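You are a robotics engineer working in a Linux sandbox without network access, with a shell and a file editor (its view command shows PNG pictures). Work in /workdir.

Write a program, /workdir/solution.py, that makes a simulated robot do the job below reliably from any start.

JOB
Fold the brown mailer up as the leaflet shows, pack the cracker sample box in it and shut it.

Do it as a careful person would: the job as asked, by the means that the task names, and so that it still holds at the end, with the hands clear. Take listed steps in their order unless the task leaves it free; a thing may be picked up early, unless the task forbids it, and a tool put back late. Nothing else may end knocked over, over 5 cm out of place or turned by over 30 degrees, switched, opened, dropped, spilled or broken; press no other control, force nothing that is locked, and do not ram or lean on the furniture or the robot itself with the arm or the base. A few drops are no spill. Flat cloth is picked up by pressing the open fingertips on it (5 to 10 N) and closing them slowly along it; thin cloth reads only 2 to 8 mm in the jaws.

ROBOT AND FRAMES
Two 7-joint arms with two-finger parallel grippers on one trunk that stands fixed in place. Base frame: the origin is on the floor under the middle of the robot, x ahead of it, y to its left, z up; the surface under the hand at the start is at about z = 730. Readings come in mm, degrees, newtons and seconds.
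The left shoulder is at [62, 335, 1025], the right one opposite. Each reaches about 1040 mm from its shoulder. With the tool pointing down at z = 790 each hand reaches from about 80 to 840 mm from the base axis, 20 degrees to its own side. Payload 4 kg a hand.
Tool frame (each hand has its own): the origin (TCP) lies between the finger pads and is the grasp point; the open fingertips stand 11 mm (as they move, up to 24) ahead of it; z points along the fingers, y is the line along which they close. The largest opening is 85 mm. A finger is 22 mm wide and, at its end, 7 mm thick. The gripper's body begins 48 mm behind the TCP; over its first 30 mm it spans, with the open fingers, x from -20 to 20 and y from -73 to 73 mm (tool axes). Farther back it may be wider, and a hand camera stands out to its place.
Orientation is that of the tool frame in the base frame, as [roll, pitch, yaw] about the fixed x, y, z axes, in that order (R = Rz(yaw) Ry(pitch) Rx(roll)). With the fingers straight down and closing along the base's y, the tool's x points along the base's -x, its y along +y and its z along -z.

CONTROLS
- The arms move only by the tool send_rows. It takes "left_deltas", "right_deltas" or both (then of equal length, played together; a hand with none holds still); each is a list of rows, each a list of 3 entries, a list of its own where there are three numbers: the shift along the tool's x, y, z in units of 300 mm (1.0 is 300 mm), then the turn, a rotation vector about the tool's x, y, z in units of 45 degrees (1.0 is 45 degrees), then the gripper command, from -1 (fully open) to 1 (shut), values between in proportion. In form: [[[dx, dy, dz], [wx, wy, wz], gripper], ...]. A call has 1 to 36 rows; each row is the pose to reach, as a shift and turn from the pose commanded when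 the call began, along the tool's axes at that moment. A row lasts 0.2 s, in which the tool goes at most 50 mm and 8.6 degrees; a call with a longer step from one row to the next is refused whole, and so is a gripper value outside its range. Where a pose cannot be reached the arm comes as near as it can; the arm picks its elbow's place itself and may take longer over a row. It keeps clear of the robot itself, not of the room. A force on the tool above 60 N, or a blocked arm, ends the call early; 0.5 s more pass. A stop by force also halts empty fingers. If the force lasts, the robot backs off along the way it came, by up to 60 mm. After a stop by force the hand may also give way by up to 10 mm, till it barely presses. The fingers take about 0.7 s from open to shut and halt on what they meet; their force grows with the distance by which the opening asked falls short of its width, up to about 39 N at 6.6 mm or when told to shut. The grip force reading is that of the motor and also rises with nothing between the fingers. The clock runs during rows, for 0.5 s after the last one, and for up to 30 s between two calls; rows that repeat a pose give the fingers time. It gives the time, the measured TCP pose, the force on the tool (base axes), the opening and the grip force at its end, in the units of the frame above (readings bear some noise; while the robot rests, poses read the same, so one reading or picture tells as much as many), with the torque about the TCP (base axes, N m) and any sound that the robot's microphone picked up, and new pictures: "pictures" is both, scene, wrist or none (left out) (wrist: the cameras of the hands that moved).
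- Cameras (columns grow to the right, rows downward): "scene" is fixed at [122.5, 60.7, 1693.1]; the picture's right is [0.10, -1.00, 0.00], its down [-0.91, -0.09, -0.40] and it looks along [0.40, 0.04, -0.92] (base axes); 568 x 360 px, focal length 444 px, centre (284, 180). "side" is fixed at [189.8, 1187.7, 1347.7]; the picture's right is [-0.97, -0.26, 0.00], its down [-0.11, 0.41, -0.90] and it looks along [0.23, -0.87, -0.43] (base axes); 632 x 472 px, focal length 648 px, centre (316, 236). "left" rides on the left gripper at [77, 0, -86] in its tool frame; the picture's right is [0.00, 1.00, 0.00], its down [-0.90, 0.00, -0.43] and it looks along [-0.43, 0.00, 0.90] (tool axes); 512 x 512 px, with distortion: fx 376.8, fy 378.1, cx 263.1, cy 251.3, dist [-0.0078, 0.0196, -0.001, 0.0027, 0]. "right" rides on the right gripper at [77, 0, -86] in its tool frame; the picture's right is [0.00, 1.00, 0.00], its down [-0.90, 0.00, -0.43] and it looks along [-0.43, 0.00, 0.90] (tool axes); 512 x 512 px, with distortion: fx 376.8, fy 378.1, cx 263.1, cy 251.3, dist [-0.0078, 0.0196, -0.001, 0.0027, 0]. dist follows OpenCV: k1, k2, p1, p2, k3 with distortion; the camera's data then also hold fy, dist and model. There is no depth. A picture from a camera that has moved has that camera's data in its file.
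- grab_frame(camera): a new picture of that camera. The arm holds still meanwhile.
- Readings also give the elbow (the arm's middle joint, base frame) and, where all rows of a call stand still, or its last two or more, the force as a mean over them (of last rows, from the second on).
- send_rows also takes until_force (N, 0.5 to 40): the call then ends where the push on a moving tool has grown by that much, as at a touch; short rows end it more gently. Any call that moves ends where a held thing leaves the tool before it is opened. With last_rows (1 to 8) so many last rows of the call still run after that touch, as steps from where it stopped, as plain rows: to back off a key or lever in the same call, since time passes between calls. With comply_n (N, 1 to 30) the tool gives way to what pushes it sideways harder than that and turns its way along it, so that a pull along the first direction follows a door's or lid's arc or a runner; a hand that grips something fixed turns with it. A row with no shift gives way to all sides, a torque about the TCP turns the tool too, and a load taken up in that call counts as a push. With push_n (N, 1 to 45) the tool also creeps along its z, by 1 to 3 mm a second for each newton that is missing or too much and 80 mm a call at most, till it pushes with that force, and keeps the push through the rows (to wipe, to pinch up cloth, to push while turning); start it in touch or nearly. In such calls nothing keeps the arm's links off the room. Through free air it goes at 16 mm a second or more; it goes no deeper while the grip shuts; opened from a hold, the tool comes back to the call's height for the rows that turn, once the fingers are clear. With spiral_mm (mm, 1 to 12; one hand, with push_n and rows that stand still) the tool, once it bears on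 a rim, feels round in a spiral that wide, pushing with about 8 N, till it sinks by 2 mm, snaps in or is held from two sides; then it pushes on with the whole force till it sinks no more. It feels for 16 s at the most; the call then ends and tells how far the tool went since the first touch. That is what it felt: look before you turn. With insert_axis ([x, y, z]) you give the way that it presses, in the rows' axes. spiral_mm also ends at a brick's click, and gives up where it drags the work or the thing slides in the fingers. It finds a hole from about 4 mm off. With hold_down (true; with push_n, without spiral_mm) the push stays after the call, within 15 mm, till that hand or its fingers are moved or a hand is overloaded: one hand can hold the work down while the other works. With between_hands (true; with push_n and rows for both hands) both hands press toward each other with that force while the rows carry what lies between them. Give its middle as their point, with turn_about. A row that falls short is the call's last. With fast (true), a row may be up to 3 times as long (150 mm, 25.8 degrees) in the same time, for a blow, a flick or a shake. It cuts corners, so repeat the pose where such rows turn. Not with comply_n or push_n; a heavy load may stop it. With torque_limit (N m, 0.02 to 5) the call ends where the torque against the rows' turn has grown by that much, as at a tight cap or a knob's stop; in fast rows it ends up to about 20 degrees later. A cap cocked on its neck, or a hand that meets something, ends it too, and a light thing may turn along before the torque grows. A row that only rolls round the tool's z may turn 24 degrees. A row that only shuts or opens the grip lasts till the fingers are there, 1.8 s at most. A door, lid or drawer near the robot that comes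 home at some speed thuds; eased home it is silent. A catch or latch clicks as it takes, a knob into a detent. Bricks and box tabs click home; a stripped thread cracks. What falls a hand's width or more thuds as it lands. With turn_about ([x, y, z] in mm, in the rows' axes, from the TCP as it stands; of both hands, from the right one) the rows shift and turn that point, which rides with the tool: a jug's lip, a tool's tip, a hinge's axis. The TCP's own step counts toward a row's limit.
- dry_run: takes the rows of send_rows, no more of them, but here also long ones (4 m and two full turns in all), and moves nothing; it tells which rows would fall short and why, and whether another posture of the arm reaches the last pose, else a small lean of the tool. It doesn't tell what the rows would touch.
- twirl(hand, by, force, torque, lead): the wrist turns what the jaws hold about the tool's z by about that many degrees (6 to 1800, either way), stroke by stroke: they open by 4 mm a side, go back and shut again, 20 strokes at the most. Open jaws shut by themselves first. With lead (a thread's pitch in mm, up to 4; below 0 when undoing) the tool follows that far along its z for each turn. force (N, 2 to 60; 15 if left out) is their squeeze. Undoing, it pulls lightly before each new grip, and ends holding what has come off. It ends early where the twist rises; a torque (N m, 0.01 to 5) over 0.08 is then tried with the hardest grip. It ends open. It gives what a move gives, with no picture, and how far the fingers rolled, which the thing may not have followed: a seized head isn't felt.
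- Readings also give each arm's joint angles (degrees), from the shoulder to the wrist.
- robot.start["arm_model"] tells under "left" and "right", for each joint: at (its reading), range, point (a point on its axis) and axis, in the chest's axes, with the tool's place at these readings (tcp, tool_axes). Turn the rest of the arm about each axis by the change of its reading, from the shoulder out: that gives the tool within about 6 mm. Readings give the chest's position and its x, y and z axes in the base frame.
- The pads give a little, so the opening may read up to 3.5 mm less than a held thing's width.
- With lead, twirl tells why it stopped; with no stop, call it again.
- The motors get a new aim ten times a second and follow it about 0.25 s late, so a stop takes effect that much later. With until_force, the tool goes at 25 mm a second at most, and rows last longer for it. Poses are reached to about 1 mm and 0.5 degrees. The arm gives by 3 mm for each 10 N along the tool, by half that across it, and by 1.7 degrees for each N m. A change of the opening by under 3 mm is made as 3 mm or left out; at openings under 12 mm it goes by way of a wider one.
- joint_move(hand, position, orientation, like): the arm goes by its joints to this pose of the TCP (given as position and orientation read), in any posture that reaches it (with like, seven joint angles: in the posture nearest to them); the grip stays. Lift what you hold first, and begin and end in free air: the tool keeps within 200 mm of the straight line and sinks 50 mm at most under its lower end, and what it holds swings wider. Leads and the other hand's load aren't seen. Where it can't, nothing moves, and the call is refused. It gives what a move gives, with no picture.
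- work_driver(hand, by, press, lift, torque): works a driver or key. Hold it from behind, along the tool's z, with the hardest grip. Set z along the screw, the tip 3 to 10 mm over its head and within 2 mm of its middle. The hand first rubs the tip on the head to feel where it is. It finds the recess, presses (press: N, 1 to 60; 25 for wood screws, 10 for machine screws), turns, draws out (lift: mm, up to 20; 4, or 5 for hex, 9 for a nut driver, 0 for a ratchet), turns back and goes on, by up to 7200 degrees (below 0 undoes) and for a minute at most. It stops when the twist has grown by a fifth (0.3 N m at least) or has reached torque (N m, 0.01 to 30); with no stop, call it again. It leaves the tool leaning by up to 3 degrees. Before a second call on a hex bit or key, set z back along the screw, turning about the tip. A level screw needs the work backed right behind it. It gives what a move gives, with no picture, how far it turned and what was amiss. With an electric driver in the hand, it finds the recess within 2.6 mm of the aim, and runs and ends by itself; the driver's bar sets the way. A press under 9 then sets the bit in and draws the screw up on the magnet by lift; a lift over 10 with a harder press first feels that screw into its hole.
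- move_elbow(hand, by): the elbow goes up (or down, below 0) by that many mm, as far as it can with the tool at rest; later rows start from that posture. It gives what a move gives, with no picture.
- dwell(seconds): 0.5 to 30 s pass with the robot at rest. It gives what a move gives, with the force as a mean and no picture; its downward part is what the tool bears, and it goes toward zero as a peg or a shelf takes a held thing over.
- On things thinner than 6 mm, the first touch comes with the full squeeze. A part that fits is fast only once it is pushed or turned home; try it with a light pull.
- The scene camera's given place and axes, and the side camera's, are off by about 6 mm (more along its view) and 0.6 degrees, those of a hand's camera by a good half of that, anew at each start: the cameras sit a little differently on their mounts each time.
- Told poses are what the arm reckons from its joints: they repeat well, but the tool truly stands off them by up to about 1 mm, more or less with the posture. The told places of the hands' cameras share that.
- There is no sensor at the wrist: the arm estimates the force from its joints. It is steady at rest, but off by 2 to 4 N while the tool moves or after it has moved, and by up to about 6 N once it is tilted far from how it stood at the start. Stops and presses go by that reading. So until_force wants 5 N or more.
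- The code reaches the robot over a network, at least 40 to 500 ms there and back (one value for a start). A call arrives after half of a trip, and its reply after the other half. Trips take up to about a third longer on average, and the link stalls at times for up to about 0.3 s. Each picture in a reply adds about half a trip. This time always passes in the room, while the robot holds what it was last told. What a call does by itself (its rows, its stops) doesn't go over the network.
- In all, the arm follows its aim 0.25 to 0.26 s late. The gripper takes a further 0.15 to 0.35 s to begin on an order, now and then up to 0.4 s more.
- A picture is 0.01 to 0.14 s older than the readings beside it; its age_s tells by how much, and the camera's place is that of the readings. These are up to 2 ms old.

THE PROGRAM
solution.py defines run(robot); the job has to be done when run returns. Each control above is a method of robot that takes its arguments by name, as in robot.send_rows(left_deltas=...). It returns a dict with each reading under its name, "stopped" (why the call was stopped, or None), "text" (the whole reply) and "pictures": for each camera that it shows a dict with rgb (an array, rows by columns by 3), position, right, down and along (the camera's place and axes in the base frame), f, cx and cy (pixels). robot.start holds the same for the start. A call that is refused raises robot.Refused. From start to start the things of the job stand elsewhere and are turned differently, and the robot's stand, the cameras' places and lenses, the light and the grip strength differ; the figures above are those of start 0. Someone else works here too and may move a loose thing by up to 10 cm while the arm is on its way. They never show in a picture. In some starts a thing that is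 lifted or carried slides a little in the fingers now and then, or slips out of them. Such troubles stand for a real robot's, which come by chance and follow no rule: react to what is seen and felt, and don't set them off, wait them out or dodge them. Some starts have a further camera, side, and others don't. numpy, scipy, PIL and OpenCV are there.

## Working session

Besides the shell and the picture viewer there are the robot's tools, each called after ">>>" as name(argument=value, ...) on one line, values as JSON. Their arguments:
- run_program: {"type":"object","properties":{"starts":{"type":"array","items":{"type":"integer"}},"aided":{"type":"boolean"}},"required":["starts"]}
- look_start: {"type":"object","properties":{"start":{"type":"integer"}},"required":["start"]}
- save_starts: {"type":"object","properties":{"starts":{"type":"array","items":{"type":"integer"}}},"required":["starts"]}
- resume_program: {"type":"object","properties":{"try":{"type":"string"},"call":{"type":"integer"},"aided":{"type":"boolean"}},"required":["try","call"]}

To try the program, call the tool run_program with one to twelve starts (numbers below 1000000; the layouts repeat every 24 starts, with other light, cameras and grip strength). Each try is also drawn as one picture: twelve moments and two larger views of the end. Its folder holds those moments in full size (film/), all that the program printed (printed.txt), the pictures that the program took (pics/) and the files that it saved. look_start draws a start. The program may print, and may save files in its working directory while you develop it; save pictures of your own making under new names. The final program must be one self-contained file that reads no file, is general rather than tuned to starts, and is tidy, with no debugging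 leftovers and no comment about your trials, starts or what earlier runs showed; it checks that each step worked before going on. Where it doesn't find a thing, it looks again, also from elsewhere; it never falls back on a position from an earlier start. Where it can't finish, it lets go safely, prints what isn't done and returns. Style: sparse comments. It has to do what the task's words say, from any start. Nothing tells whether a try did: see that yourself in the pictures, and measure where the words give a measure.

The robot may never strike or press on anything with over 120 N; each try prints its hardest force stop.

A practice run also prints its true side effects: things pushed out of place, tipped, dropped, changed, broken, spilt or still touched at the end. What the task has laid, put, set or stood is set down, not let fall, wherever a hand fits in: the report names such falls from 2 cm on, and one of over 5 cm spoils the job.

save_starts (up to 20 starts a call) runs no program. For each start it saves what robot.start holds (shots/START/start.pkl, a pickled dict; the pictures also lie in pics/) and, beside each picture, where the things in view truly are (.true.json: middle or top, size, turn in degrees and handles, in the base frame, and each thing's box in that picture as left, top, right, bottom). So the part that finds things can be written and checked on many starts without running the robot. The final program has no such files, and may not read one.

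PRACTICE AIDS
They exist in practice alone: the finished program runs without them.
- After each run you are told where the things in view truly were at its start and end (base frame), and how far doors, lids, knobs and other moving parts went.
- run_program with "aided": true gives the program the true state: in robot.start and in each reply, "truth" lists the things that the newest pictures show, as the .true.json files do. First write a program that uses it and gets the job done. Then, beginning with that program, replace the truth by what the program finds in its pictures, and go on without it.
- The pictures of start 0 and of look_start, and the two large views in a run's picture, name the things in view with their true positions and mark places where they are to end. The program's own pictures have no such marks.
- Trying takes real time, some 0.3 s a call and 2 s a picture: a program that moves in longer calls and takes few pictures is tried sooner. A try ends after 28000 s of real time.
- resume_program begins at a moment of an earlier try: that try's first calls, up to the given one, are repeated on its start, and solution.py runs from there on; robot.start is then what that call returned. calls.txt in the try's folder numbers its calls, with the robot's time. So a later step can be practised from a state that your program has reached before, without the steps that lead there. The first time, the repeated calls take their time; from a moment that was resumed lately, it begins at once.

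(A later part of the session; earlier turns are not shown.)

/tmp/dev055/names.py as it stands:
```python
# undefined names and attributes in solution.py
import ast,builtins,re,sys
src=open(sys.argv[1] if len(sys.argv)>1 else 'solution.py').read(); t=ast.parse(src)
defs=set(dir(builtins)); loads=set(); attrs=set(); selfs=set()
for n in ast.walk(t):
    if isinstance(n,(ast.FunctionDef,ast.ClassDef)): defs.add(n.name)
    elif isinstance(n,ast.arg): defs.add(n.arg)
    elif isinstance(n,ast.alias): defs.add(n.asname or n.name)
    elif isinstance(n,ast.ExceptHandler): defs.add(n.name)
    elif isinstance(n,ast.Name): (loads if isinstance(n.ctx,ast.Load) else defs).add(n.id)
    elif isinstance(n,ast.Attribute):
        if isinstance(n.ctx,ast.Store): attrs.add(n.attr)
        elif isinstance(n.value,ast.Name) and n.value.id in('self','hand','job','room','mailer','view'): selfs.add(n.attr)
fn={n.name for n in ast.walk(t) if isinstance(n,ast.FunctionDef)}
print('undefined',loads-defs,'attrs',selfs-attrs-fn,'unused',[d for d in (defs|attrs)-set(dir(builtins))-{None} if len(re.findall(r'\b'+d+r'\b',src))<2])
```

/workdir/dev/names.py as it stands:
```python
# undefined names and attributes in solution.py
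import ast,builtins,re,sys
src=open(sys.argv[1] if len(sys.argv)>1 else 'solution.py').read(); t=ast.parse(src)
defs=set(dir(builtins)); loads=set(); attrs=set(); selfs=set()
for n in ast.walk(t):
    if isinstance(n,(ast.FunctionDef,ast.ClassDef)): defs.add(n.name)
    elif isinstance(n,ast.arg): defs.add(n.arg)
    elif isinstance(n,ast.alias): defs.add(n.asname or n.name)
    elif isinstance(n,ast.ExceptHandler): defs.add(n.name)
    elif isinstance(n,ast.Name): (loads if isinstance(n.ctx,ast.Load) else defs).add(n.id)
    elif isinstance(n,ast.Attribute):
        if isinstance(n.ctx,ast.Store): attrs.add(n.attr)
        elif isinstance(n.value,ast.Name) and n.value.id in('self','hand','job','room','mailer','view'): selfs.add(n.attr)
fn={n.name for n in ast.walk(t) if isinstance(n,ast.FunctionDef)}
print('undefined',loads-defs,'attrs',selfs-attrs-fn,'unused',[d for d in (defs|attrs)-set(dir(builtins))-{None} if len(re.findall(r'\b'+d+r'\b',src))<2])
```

```bash
cd /workdir && python3 dev/names.py; wc -l solution.py; grep -n "DEV\|print(\|truth\|open(\|imwrite\|pickle" solution.py; grep -n "#" solution.py | head -100
```

```text
undefined set() attrs {'min'} unused ['__getitem__']
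1415 solution.py
1411:        print('The cracker box is packed and the mailer is shut.')
1413:        print(f'Stopped: {reason}. Not done: {", ".join(step.name for step in job.steps)}.')
256:            # Card that springs off both fingertips is reported like a lost load.
581:# Each fold is a list of moves for a working and a holding hand, in the frame of the mailer's floor:
582:# x to its right, y toward the lid, z above the table. Its first three moves hover, come down and take hold.
583:# The creases spring back, so all are bent far past square.
760:        # The ear of a sagging wall stands too high to roll over, so that wall is first drawn upright by it.
879:# Balls that cover a hand: x, y, distance behind the TCP, radius.
1251:        # A hand hides much of the mailer here, so a doubt that a clear look has not confirmed is dropped.
1335:            # A shut mailer hides its flaps, so it is known by its outline as a whole.
```

```bash
cd /workdir && sed -n 1,580p solution.py
```

```text
import re
from collections import namedtuple
from contextlib import suppress
from functools import cached_property, partial
from itertools import product

import cv2
import numpy as np
from scipy.optimize import least_squares
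from scipy.spatial.transform import Rotation

TABLE = 730.0
UP = np.array([0.0, 0.0, 1.0])
JOINT_STIFFNESS = np.array([1200.0] * 4 + [400.0] * 3)
UPPER_ARM, FOREARM, WRIST = 421.0, 314.0, 309.0
PLAIN_POSTURE = [0, 25, -10, 90, 0, 70, 0]
TOOL_GIVE, MOST_GIVE = np.array([0.15, 0.15, 0.3]), 33.5

Pose = namedtuple('Pose', 'p R gap force', defaults=[None])


class Failed(Exception):
    pass


class OutOfReach(Exception):
    pass


def sin(deg):
    return np.sin(np.radians(deg))


def cos(deg):
    return np.cos(np.radians(deg))


def wrap(deg):
    return (deg + 180) % 360 - 180


def unit(v):
    return np.asarray(v, float) / np.linalg.norm(v, axis=-1, keepdims=True)


def dot(a, b):
    return np.einsum('...i,...i', a, b)


def heading(deg):
    return np.array([cos(deg), sin(deg), 0.0])


def bearing(v):
    return np.degrees(np.arctan2(v[1], v[0]))


def spin(axis, deg):
    x, y, z = axis
    k = np.array([[0, -z, y], [z, 0, -x], [-y, x, 0]], float)
    return np.eye(3) + sin(deg) * k + (1 - cos(deg)) * k @ k


def tip_length(gap):
    return np.sqrt(57 ** 2 - (gap / 2 - 5.2) ** 2) - 32.4


def attitude(camera, lean=0.0, toward=None):
    """Fingers down, camera on the given bearing, then the hand leant toward a bearing."""
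    x = heading(camera)
    return spin(heading((camera if toward is None else toward) + 90), lean) @ np.column_stack([x, np.cross(x, UP), -UP])


def tip(p, R, gap=0.0, at=(0.0, 0.0), force=None):
    """The pose that puts the point `at` of the fingertips' end face on p."""
    return Pose(np.asarray(p, float) - R @ [at[0], at[1], tip_length(gap)], R, gap, force)


class Frame:
    """A place on the table with a turn about the vertical."""

    def __init__(self, x, y, yaw):
        self.o, self.yaw, self.R = np.array([x, y, TABLE]), wrap(yaw), spin(UP, yaw)
        self.spot = np.array([x, y, self.yaw])

    def point(self, p):
        return np.asarray(p, float) @ self.R.T + self.o

    def local(self, p):
        return (np.asarray(p, float) - self.o) @ self.R

    def carry(self, pose):
        return Pose(self.point(pose.p), self.R @ pose.R, pose.gap, None if pose.force is None else self.R @ pose.force)


class Hand:
    def __init__(self, rig, name):
        self.rig, self.name, self.side = rig, name, 1 if name == 'left' else -1
        start = rig.robot.start
        model = start['arm_model'][name]
        axes, chest = np.array(start['chest axes']), np.array(start['chest position'])
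        self.zero = np.array(model['at'])
        self.points = np.array(model['point']) @ axes + chest
        self.axes = np.array([unit(a) for a in model['axis']]) @ axes
        self.tcp, self.tool = np.array(model['tcp']) @ axes + chest, (np.array(model['tool_axes']) @ axes).T
        self.shoulder = self.points[1]
        self.aim, self.most_give = self.pose, MOST_GIVE

    def read(self, key):
        return np.array(self.rig.reply[f'{self.name}_{key}'], float)

    @property
    def pose(self):
        R = Rotation.from_euler('xyz', self.read('orientation'), degrees=True).as_matrix()
        return Pose(self.read('position'), R, float(self.read('grip_width')))

    @property
    def loaded(self):
        return self.aim.gap == GRASP_GAP and GRASP_GAP + 2 < self.pose.gap

    def forward(self, q):
        R, t, points, axes = np.eye(3), np.zeros(3), [], []
        for point, axis, turn in zip(self.points, self.axes, q - self.zero):
            points.append(R @ point + t)
            axes.append(R @ axis)
            R = R @ spin(axis, turn)
            t = points[-1] - R @ point
        p, points, axes = R @ self.tcp + t, np.array(points), np.array(axes)
        return p, R @ self.tool, points, np.vstack([np.cross(axes, p - points).T, axes.T])

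    def solve(self, pose, q=None):
        q = self.read('joint angles') if q is None else np.array(q, float)
        scale = np.array([1 / 300] * 3 + [1] * 3)
        for _ in range(20):
            p, R, _, J = self.forward(q)
            error = scale * np.r_[pose.p - p, Rotation.from_matrix(pose.R @ R.T).as_rotvec()]
            if error @ error < 1e-6:
                break
            J = J * scale[:, None]
            step = np.degrees(J.T @ np.linalg.solve(J @ J.T + 1e-3 * np.eye(6), error))
            q += step * min(1, 20 / np.abs(step).max())
        return q

    def pressing(self, pose):
        """The aim at which the yielding arm stands at pose and exerts its force."""
        force = pose.force
        if force is None:
            return pose
        J = self.forward(self.solve(pose))[3]
        give = J @ (J[:3].T @ force / 1000 / JOINT_STIFFNESS)
        give[:3] += pose.R @ (TOOL_GIVE * (pose.R.T @ force))
        give /= max(1, np.linalg.norm(give[:3]) / self.most_give)
        return Pose(pose.p + give[:3], Rotation.from_rotvec(give[3:]).as_matrix() @ pose.R, pose.gap)

    def line(self, poses, step=45.0, turn=8.0, start=None):
        last, path = start or self.aim, []
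        for pose in poses:
            twist = Rotation.from_matrix(last.R.T @ pose.R).as_rotvec()
            n = int(max(np.linalg.norm(pose.p - last.p) / step, np.degrees(np.linalg.norm(twist)) / turn) - 1e-6) + 1
            for s in np.arange(1, n + 1) / n:
                path.append(Pose(last.p + s * (pose.p - last.p), last.R @ Rotation.from_rotvec(s * twist).as_matrix(), pose.gap))
            last = pose
        return path

    def posture(self, tcp, camera, fingers):
        """Wrist, forearm direction, wrist bend and wrist roll over runs of poses, with the elbow up."""
        wrist = tcp - WRIST * fingers
        reach = np.linalg.norm(wrist - self.shoulder, axis=-1, keepdims=True)
        out = unit(wrist - self.shoulder)
        across = unit(np.cross(UP, out))
        dip = np.clip((FOREARM ** 2 - UPPER_ARM ** 2 + reach ** 2) / (2 * reach * FOREARM), -1, 1)
        forearm = dip * out - np.sqrt(1 - dip ** 2) * np.cross(out, across)
        hinge = np.cross(forearm, fingers)
        twist = np.arctan2(dot(np.cross(across, hinge), forearm), dot(across, hinge))
        roll = np.arctan2(dot(hinge, camera), dot(hinge, np.cross(camera, fingers))) - twist
        roll += np.sin(twist) * np.linalg.norm(hinge, axis=-1)
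        return wrist, forearm, np.degrees(np.arccos(np.clip(dot(forearm, fingers), -1, 1))), np.unwrap(wrap(np.degrees(roll)), period=360)

    def flights(self, goal, height=0.0):
        """Up, across and down to goal, rolling either way; first the way that leaves the wrist less wound."""
        a, b = (pose._replace(p=np.r_[pose.p[:2], max(pose.p[2], TABLE + height)]) for pose in (self.aim, goal))
        axis = np.cross(a.R[:, 2], b.R[:, 2])
        swing = np.degrees(np.arctan2(np.linalg.norm(axis), a.R[:, 2] @ b.R[:, 2]))
        axis = unit(axis) if swing > 1e-3 else UP
        roll = bearing((spin(axis, swing) @ a.R).T @ b.R[:, 0])
        options = []
        for r in (roll, roll - np.copysign(360, roll)):
            n = int(max(np.linalg.norm(b.p - a.p) / 45, np.hypot(r, swing) / 7.9)) + 1
            across = [Pose(a.p + s * (b.p - a.p), spin(axis, s * swing) @ a.R @ spin(UP, s * r), b.gap) for s in np.arange(n + 1) / n]
            R = np.array([pose.R for pose in across])
            rolls = self.posture(np.array([pose.p for pose in across]), R[..., 0], R[..., 2])[3]
            wound = rolls[-1] + 360 * round((-self.side * self.read('joint angles')[[4, 6]].sum() - rolls[0]) / 360)
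            options.append((abs(wound), [a] * bool(a.p[2] > self.aim.p[2]) + across[1:] + [goal] * bool(b.p[2] > goal.p[2])))
        return [path for _, path in sorted(options, key=lambda option: option[0])]

    def reaches(self, path):
        sample = [path[i] for i in np.unique(np.linspace(0, len(path) - 1, 36).round().astype(int))]
        try:
            text = self.rig.robot.dry_run(**{f'{self.name}_deltas': self.rows(sample)})['text']
        except self.rig.robot.Refused:
            return False
        return 'fall short' not in text or 'other arm' in text

    @property
    def wound(self):
        q = self.read('joint angles')
        return min(q[1], q[5]) < 0 or np.abs(q[[0, 2, 4]]).max() > 80

    def unwind(self):
        """Takes the arm to its plain posture for the present pose."""
        orientation = Rotation.from_matrix(self.aim.R).as_euler('xyz', degrees=True).tolist()
        try:
            self.rig.reply = self.rig.robot.joint_move(hand=self.name, position=self.aim.p.tolist(), orientation=orientation, like=PLAIN_POSTURE)
        except self.rig.robot.Refused:
            return
        self.aim = self.pose._replace(gap=self.aim.gap)

    def rows(self, path):
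        (p, R), rows, last = self.aim[:2], [], np.zeros(3)
        for pose in path:
            turn = Rotation.from_matrix(R.T @ pose.R).as_rotvec(degrees=True)
            last = turn - 360 * unit(turn) if np.linalg.norm(turn - last) > 180 else turn
            rows.append([(R.T @ (pose.p - p) / 300).tolist(), (last / 45).tolist(), float(np.clip(1 - pose.gap / 42.5, -1, 1))])
        return rows

    def go(self, *poses, step=45.0, turn=8.0, **options):
        return self.rig.play({self: self.line(poses, step, turn)}, **options)


class Rig:
    def __init__(self, robot):
        self.robot, self.reply, self.clicks = robot, robot.start, 0
        self.left, self.right = Hand(self, 'left'), Hand(self, 'right')

    def play(self, paths, carrying=False, **options):
        """Plays the hands' paths together; False if the robot was stopped on the way."""
        n, done = max(map(len, paths.values())), 0
        paths = {hand: path + path[-1:] * (n - len(path)) for hand, path in paths.items()}
        while done < n:
            parts = {hand: hand.line(path[done:done + 1], 49, 8.5) for hand, path in paths.items()}
            lead = max(map(len, parts.values()))
            end = min(n, done + max(1, 37 - lead), *(i for hand, path in paths.items() for i in range(done + 1, n)
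                                                    if np.trace(hand.aim.R.T @ path[i].R) < 1 + 2 * cos(160)))
            parts = {hand: (part + part[-1:] * (lead - len(part)) + paths[hand][done + 1:end])[:36] for hand, part in parts.items()}
            self.reply = self.robot.send_rows(**{f'{hand.name}_deltas': hand.rows(part) for hand, part in parts.items()}, **options)
            stopped, text = self.reply['stopped'], self.reply['text']
            self.clicks += text.count('click')
            cut = re.search(r'(?:stopped in|as far as the arm can:) row (\d+)', text)
            for hand in self.left, self.right:
                if hand in parts:
                    hand.aim = parts[hand][:cut and int(cut[1])][-1]
                elif stopped:
                    paths[hand] = [hand.aim] * n
                if stopped or f'{hand.name} hand out of reach' in text:
                    hand.aim = hand.pose._replace(gap=hand.aim.gap)
            # Card that springs off both fingertips is reported like a lost load.
            if stopped and (carrying or 'left the tool' not in stopped):
                return False
            done = done + max(1, int(cut[1]) - lead) if cut else end
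            done = min(done, n - 1) if stopped else done
        return True


def card_panels():
    """name: (parent, point on the crease, bearing away from the crease, outline), all on the flat blank."""
    def box(x0, x1, y0, y1):
        return [(x0, y0), (x1, y0), (x1, y1), (x0, y1)]

    tuck = [(82, 234.1), (82, 264), (76, 276), (62, 281.5)]
    panels = {'floor': (None, (0, 0), 0, box(-98.3, 98.3, -61.4, 61.4)),
              'front': ('floor', (0, -61.4), -90, box(-95, 95, -114.5, -61.4)),
              'back': ('floor', (0, 61.4), 90, box(-95, 95, 61.4, 114.1)),
              'lid': ('back', (0, 114.1), 90, box(-87, 87, 114.1, 234.1)),
              'tuck': ('lid', (0, 234.1), 90, tuck + [(-x, y) for x, y in tuck[::-1]])}
    ear = [(95, 63.5), (152.5, 63.5), (152.5, 97), (128, 110), (95, 113)]
    for s, side in SIDES.items():
        half = {'front ear': ('front', 95, [(x, -y) for x, y in ear]),
                'back ear': ('back', 95, ear),
                'wing': ('lid', 87, [(87, 116), (101, 123.5), (113, 135.5), (123, 151.5), (131, 168), (131, 213), (87, 228)]),
                'outer': ('floor', 98.3, box(98.3, 151.3, -61.4, 61.4)),
                'top': (f'{side} outer', 151.3, box(151.3, 158.2, -58.5, 58.5)),
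                'inner': (f'{side} top', 158.2, [(158.2, -58.5), (209.5, -56), (209.5, 56), (158.2, 58.5)]),
                'front tab': (f'{side} inner', 209.5, box(209.5, 211.6, -43, -22)),
                'back tab': (f'{side} inner', 209.5, box(209.5, 211.6, 22, 43))}
        for name, (parent, crease, outline) in half.items():
            panels[f'{side} {name}'] = (parent, (s * crease, 0), 90 - 90 * s, [(s * x, y) for x, y in outline])
    return {name: (parent, np.array([*at, CARD / 2]), heading(away - 90), np.c_[outline, np.full(len(outline), CARD / 2)])
            for name, (parent, at, away, outline) in panels.items()}


def card_edges():
    """Rows of panel number, point and direction along all panel edges."""
    rows = []
    for i, (_, _, _, outline) in enumerate(PANELS.values()):
        for a, b in zip(outline, np.roll(outline, -1, 0)):
            n = int(np.linalg.norm(b - a) / 6)
            rows += [[i, *(a + (b - a) * (k + 0.5) / n), *unit(b - a)] for k in range(n)]
    return np.array(rows)


CARD = 2.6
SIDES = {1: 'right', -1: 'left'}
PANELS = card_panels()
BROAD = 'front', 'back', 'lid', 'tuck', 'left wing', 'right wing'
EDGES = card_edges()
CORNERS = np.array([[i, x, y, z] for i, panel in enumerate(PANELS.values()) for x, y, _ in panel[3] for z in (0, CARD)])


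class Mailer:
    """The jointed card: x, y and yaw of its floor, and the angle of each crease."""

    def __init__(self, values):
        self.values = dict.fromkeys(PANELS, 0.0) | values
        self.frame = Frame(self['x'], self['y'], self['yaw'])
        placed = {None: (self.frame.R, self.frame.o)}
        for name, (parent, at, axis, _) in PANELS.items():
            R, t = placed[parent]
            turned = R @ spin(axis, self[name]) if self[name] else R
            placed[name] = turned, t + (R - turned) @ at
        self.R, self.t = (np.array([placed[name][k] for name in PANELS]) for k in (0, 1))

    def __getitem__(self, name):
        return self.values[name]

    def changed(self, values):
        return Mailer(self.values | values)

    def moved(self, spot):
        return self.changed(dict(zip(('x', 'y', 'yaw'), spot)))

    def holds(self, point):
        return np.all(np.abs(self.frame.local(point))[:2] < [90, 58])

    def place(self, panel, points):
        return np.einsum('...ij,...j->...i', self.R[panel], points) + self.t[panel]

    def corners(self, name):
        return self.place(list(PANELS).index(name), PANELS[name][3])

    def rim(self, rows=slice(None), face=0.0):
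        return self.place(EDGES[rows, 0].astype(int), EDGES[rows, 1:4] + np.multiply.outer(face, CARD / 2 * UP))

    def silhouette(self, view):
        mask = np.zeros(view.warmth.shape, np.uint8)
        corners = self.place(CORNERS[:, 0].astype(int), CORNERS[:, 1:])
        pixels = np.round(view.project(corners) * 16).astype(np.int32)
        for i in range(len(PANELS)):
            cv2.fillConvexPoly(mask, cv2.convexHull(pixels[CORNERS[:, 0] == i]), 1, shift=4)
        return mask


class View:
    """A picture as log colour channels; mount corrects the camera's told place and axes."""

    def __init__(self, name, picture, mount):
        self.name, self.mount = name, mount
        self.position = np.array(picture['position'])
        self.axes = np.array([picture[key] for key in ('right', 'down', 'along')])
        self.focal, self.centre = np.array([picture['f'], picture.get('fy', picture['f'])]), np.array([picture['cx'], picture['cy']])
        self.lens = picture.get('dist', [0.0] * 5)
        rgb = cv2.GaussianBlur(np.float32(picture['rgb']), (0, 0), 0.8)
        self.brown, light = rgb @ np.float32([2, -1, -1]), np.log(rgb + 8)
        self.warmth, self.green, self.bright = (light @ np.float32(mix) for mix in ([2, -1, -1], [-1, 2, -1], [1 / 3] * 3))
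        self.card = np.float32(np.interp(self.warmth, [0.25, 0.65, 1.3, 1.5], [-1, 1, 1, -1]))
        self.red = np.clip((-self.green - 0.1) / 0.4, 0, 1)
        self.lit = np.clip((self.bright - 3.9) / 0.4, 0, 1)

    @cached_property
    def ink(self):
        paper = cv2.medianBlur(np.uint8(np.clip(self.warmth * 100 + 100, 0, 255)), 61) / np.float32(100) - 1
        return np.clip(self.warmth - paper, 0, 0.25) * 4 * self.lit

    @cached_property
    def plain(self):
        return np.float32(np.where(self.warmth > 0.5, 0, np.interp(self.green, [0.15, 0.4], [2, -1]) * self.lit - 1))

    def project(self, points):
        q = ((points - self.position) @ self.axes.T - self.mount[:3]) @ cv2.Rodrigues(np.radians(self.mount[3:]))[0]
        x, y = (np.clip(q[..., k] / np.maximum(q[..., 2], 1), -20, 20) for k in (0, 1))
        k1, k2, p1, p2, k3 = self.lens
        r = np.minimum(x * x + y * y, 1.2)
        radial = 1 + r * (k1 + r * (k2 + r * k3)) + 2 * (p1 * y + p2 * x)
        return np.stack([x * radial + p2 * r, y * radial + p1 * r], -1) * self.focal + self.centre

    def at(self, channel, pixels):
        return cv2.remap(getattr(self, channel), np.float32(pixels), None, cv2.INTER_LINEAR, borderValue=np.nan)


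def ground(centre, half, cell):
    offsets = np.arange(-half, half + 1, cell)
    return np.stack(np.meshgrid(centre[0] + offsets, centre[1] + offsets, TABLE, indexing='ij'), -1)[:, :, 0]


def overhead(views, channel, grid):
    layers = np.array([view.at(channel, view.project(grid)) for view in views])
    return np.nansum(layers, 0) / np.maximum(np.isfinite(layers).sum(0), 1).astype(np.float32)


def search(views, channel, points, weights, grid, yaws, allowed=True):
    """For each yaw the frame at which the weighted points best match the channel, with its score; the best first."""
    cell, levels = grid[1, 0, 0] - grid[0, 0, 0], np.round(points[:, 2] / 4) * 4
    pad, n = int(np.hypot(points[:, 0], points[:, 1]).max() / cell) + 1, len(grid)
    maps = {z: np.pad(overhead(views, channel, grid + z * UP), pad) for z in set(levels)}
    found = []
    for yaw in yaws:
        score = np.where(allowed, np.zeros((n, n), np.float32), -1000)
        for (i, j, _), z, weight in zip(np.round(points @ spin(UP, yaw).T / cell).astype(int) + pad, levels, np.float32(weights)):
            score += weight * maps[z][i:i + n, j:j + n]
        found.append((Frame(*grid.reshape(-1, 3)[score.argmax(), :2], yaw), score.max() / np.abs(weights).sum()))
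    return sorted(found, key=lambda option: -option[1])


def viewpoint(hand, target, swing=0.0, roll=0.0):
    """A pose high above the table, on the hand's own side, whose camera looks at target."""
    R = spin(heading(-90), np.interp(target[0], [420, 700], [0, 20])) @ attitude(hand.side * (90 + swing), 12)
    along = R @ unit([-0.43, 0, 0.9])
    R = spin(along, hand.side * roll) @ R
    tips = R @ [-77, 0, 100]
    camera = target + along * (TABLE + 310 - tips[2] - target[2]) / along[2]
    return Pose(camera + R @ [-77, 0, 86], R, 85.0)


def edge_marks(view, mailer, reach):
    """Where the picture shows the card's outline near the model's: edge rows, faces, normals and pixels; and how many were sought."""
    rim = mailer.rim()
    middle = view.project(rim)
    along = view.project(mailer.place(EDGES[:, 0].astype(int), EDGES[:, 1:4] + EDGES[:, 4:])) - middle
    normals = along[:, ::-1] * [1, -1] / (np.linalg.norm(along, axis=1, keepdims=True) + 1e-9)
    mask = mailer.silhouette(view)
    covered = [cv2.remap(mask, np.float32(middle[:, None] + s * np.c_[[3, 4, 5, 7]] * normals[:, None]), None, cv2.INTER_NEAREST).any(1)
               for s in (1, -1)]
    normals *= np.where(covered[0], -1, 1)[:, None]
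    faces = np.sign(((view.project(mailer.rim(face=1.0)) - middle) * normals).sum(1))
    steps = np.arange(-reach - 2, reach + 2.1, 0.5)
    pixels = view.project(mailer.rim(face=faces))[:, None] + steps[:, None] * normals[:, None]
    warmth = view.at('warmth', pixels)
    inner, outer = warmth[:, :-8], warmth[:, 8:]
    brown = view.at('brown', pixels)
    drop = np.nan_to_num((brown[:, 2:-6] - brown[:, 6:-2]) * (inner - outer > 0.3) * (inner > 0.4) * (inner < 1.3))
    best, rows = drop.argmax(1), np.arange(len(rim))
    window = brown[rows[:, None], best[:, None] + np.arange(9)]
    share = np.clip((window - window[:, -1:]) / np.maximum(window[:, :1] - window[:, -1:], 1e-3), 0, 1)
    found = pixels[rows, best] + normals * (share.sum(1, keepdims=True) - 0.5) / 2
    good = (covered[0] != covered[1]) & (drop.max(1) > 3)
    return (rows[good], faces[good], normals[good], found[good]), np.sum((covered[0] != covered[1]) & np.isfinite(warmth).all(1))


def fit(views, mailer, creases=(), mounts=(), reaches=(8, 4, 3)):
    """Fits the mailer's place, these creases and these camera mounts to the outline; also gives the share of it that agrees."""
    names, first = ['x', 'y', 'yaw', *creases], mailer
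    for reach in reaches:
        marks, sought = zip(*(edge_marks(view, mailer, reach) for view in views))

        def errors(values):
            trial = mailer.changed(dict(zip(names, values)))
            for mount, value in zip(mounts, values[len(names):].reshape(-1, 6)):
                mount[:] = value
            priors = [[(trial[name] - first[name]) / 20 for name in names]] + [mount / [2, 2, 2, 0.2, 0.2, 0.2] for mount in mounts]
            return np.concatenate([((view.project(trial.rim(rows, faces)) - found) * normals).sum(1)
                                   for view, (rows, faces, normals, found) in zip(views, marks)] + priors)

        values = np.concatenate([[mailer[name] for name in names], *mounts])
        values = least_squares(errors, values, bounds=(values - 2 * reach, values + 2 * reach), loss='cauchy', f_scale=reach / 4,
                               x_scale='jac', max_nfev=15, ftol=1e-4).x
        agreeing = np.sum(np.abs(errors(values)[:-len(values)]) < 2)
        mailer = mailer.changed(dict(zip(names, values)))
    return mailer, agreeing / max(sum(sought), 100)


def likeness(views, mailer):
    """The area on which the pictures show card where the model has it, less that on which they don't."""
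    return sum(np.vdot(view.card, np.float32(mailer.silhouette(view))) * (np.linalg.norm(view.position - mailer.frame.o) / view.focal[0]) ** 2
               for view in views)


def search_mailer(views, mailer, grid, allowed=True):
    """The place where these views show card at the mailer's panels and none on the table beside them."""
    card = np.vstack([mailer.place(i, 0.4 * outline.mean(0) + 0.6 * outline) for i, (_, _, _, outline) in enumerate(PANELS.values())
                      if np.ptp(outline[:, 0]) > 20] + [mailer.rim(slice(None, None, 12))])
    around = ground(mailer.frame.o, 340, 20).reshape(-1, 3)
    beside = around[np.abs(np.linalg.norm((around[:, None] - mailer.rim())[..., :2], axis=-1).min(1) - 35) < 20]
    beside = beside[np.linalg.norm((beside[:, None] - card)[..., :2], axis=-1).min(1) > 30]
    found = search(views, 'card', mailer.frame.local(np.vstack([card, beside])), np.r_[[1] * len(card), [-0.5] * len(beside)],
                   grid, range(0, 360, 5), allowed)
    mailer = max((mailer.moved(frame.spot) for frame, _ in found), key=partial(likeness, views))
    for size in 16, 16, 8, 8, 8, 4, 4:
        for step in size * np.diag([1, 1, 0.4]):
            mailer = max((mailer.moved(mailer.frame.spot + k * step) for k in (0, 1, -1)), key=partial(likeness, views))
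    return mailer


def scan(views, mailer, guess, creases):
    """Swings each crease in turn to its likeliest angle; one that the outline doesn't show stays as guessed."""
    for name, swings in product(creases, (range(-120, 121, 8), range(-6, 7, 2))):
        trials = [mailer.changed({name: mailer[name] + swing}) for swing in swings if -45 < mailer[name] + swing < 110]
        mailer = max((trial for trial in trials if trial.corners(name)[:, 2].min() > TABLE - 3), default=mailer,
                     key=lambda trial: likeness(views, trial) - 10 * abs(trial[name] - guess[name]))
    return mailer


def track(views, guesses, creases, on_table, sure=0.8):
    """The mailer as these views show it, and the share of its outline that they bear out."""
    def refined(guess):
        def settled(mailer):
            for _ in range(2):
                mailer, share = fit(views, scan(views, mailer, guess, creases), broad)
            return mailer, share

        first = fit(views, guess, broad)
        return max(settled(first[0]), settled(guess), key=lambda option: option[1]) if creases else first

    broad = [name for name in creases if name in BROAD]
    best = refined(guesses[0])
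    for (half, enough), guess in product(((380, sure), (650, sure - 0.2)), guesses):
        if best[1] < enough:
            grid = ground(guess.frame.o, half, 8)
            other = refined(search_mailer(views, guess, grid, on_table(grid)))
            best = other if other[1] > best[1] + 0.1 else best
    return best


def find(views, channel, points, weights, grid, allowed=True):
    frame, _ = search(views, channel, points, weights, grid, range(0, 360, 5), allowed)[0]
    return search(views, channel, points, weights, ground(frame.o, 1.5 * np.abs(points[:, :2]).max(), 2), frame.yaw + np.arange(-6, 7))[0]


def find_leaflet(views):
    """The leaflet's stand, known by its three rows of brown drawings on pale paper."""
    marks = []
    for x in (-133, 0, 133):
        for z in (43, 118, 191):
            marks += [(x + dx, z + dz, 1) for dx, dz in ((-16, 0), (16, 0), (0, -9), (0, 9))]
            marks += [(x + dx, z + dz, -1) for dx in (-58, 58) for dz in (-28, 28)]
    x, z, weights = np.array(marks, float).T
    return find(views, 'ink', np.c_[x, 0.53 * z - 96, z], weights, ground((700, 0), 800, 8))


def find_crackers(views, grid, allowed):
    """The middle of the red label round the clear box; the pink crackers beside it show the box's long axis."""
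    marks = [(x, y, 28, 1) for x in (-19, -9, 0, 9, 19) for y in (-24, -12, 0, 12, 24)]
    marks += [(x, y, 12, 1) for x in (-17, 0, 17) for y in (-27, 27)]
    marks += [(x, y, 20, 1) for x in (-53, -45, -37) for y in (-10, 0, 10)]
    marks += [(x, y, 28, -1) for x in (-19, -9, 0, 9, 19) for y in (-31, 31)]
    marks += [(x, y, 28, -1) for x in (-26, 26) for y in (-24, -18, 18, 24)]
    marks += [(x, y, 20, -1) for x in (-45, 0, 45) for y in (-52, 52)] + [(x, y, 20, -1) for x in (-83, 47) for y in (-10, 0, 10)]
    marks = np.array(marks, float)
    return find(views, 'red', marks[:, :3], marks[:, 3], grid, allowed)


def label_offset(view, pose):
    """How far along the fingers' width the label of the carried box is from their middle."""
    along, across = np.arange(-70, 71), np.arange(-22, 23, 2)
    top = pose.p + (28 - GRASP_HEIGHT) * UP + along[:, None, None] * pose.R[:, 0] + across[:, None] * pose.R[:, 1]
    redness = np.percentile(np.nan_to_num(view.at('warmth', view.project(top))), 75, axis=1)
    label = np.convolve(redness, np.ones(41) / 41, 'same')
    return pose.R[:, 0] * along[label.argmax()] * (label.max() > 1.3)


def alike(a, b):
    """Whether two sightings of the cracker box agree, end for end or not."""
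    return np.linalg.norm(a.o - b.o) < 9 and abs(sin(a.yaw - b.yaw)) < 0.2


def find_table(views, inside):
    """The table's edges around a point on it, as rows of outward normal and offset."""
    cell, n = 8, 85
    plain, best = overhead(views, 'plain', ground(inside, n * cell, cell)), (0, [])
    near = np.hypot(*np.mgrid[-n + 2:n - 1, -n:n + 1]) < n - 3
    for yaw in np.arange(0, 90, 1.0):
        edges, total = [], 0
        for outward in yaw + np.arange(0, 360, 90):
            turned = cv2.warpAffine(plain, cv2.getRotationMatrix2D((n, n), -outward, 1), plain.shape)
            length = cell * (np.clip(turned[:-4] - turned[4:] - 0.5, 0, 1) * near).sum(1)[n - 2:]
            if length.max() > 200:
                edges.append([*heading(outward), heading(outward) @ inside + cell * length.argmax()])
                total += length.max()
        best = max(best, (total, edges))
    return np.array(best[1]).reshape(-1, 4)
```

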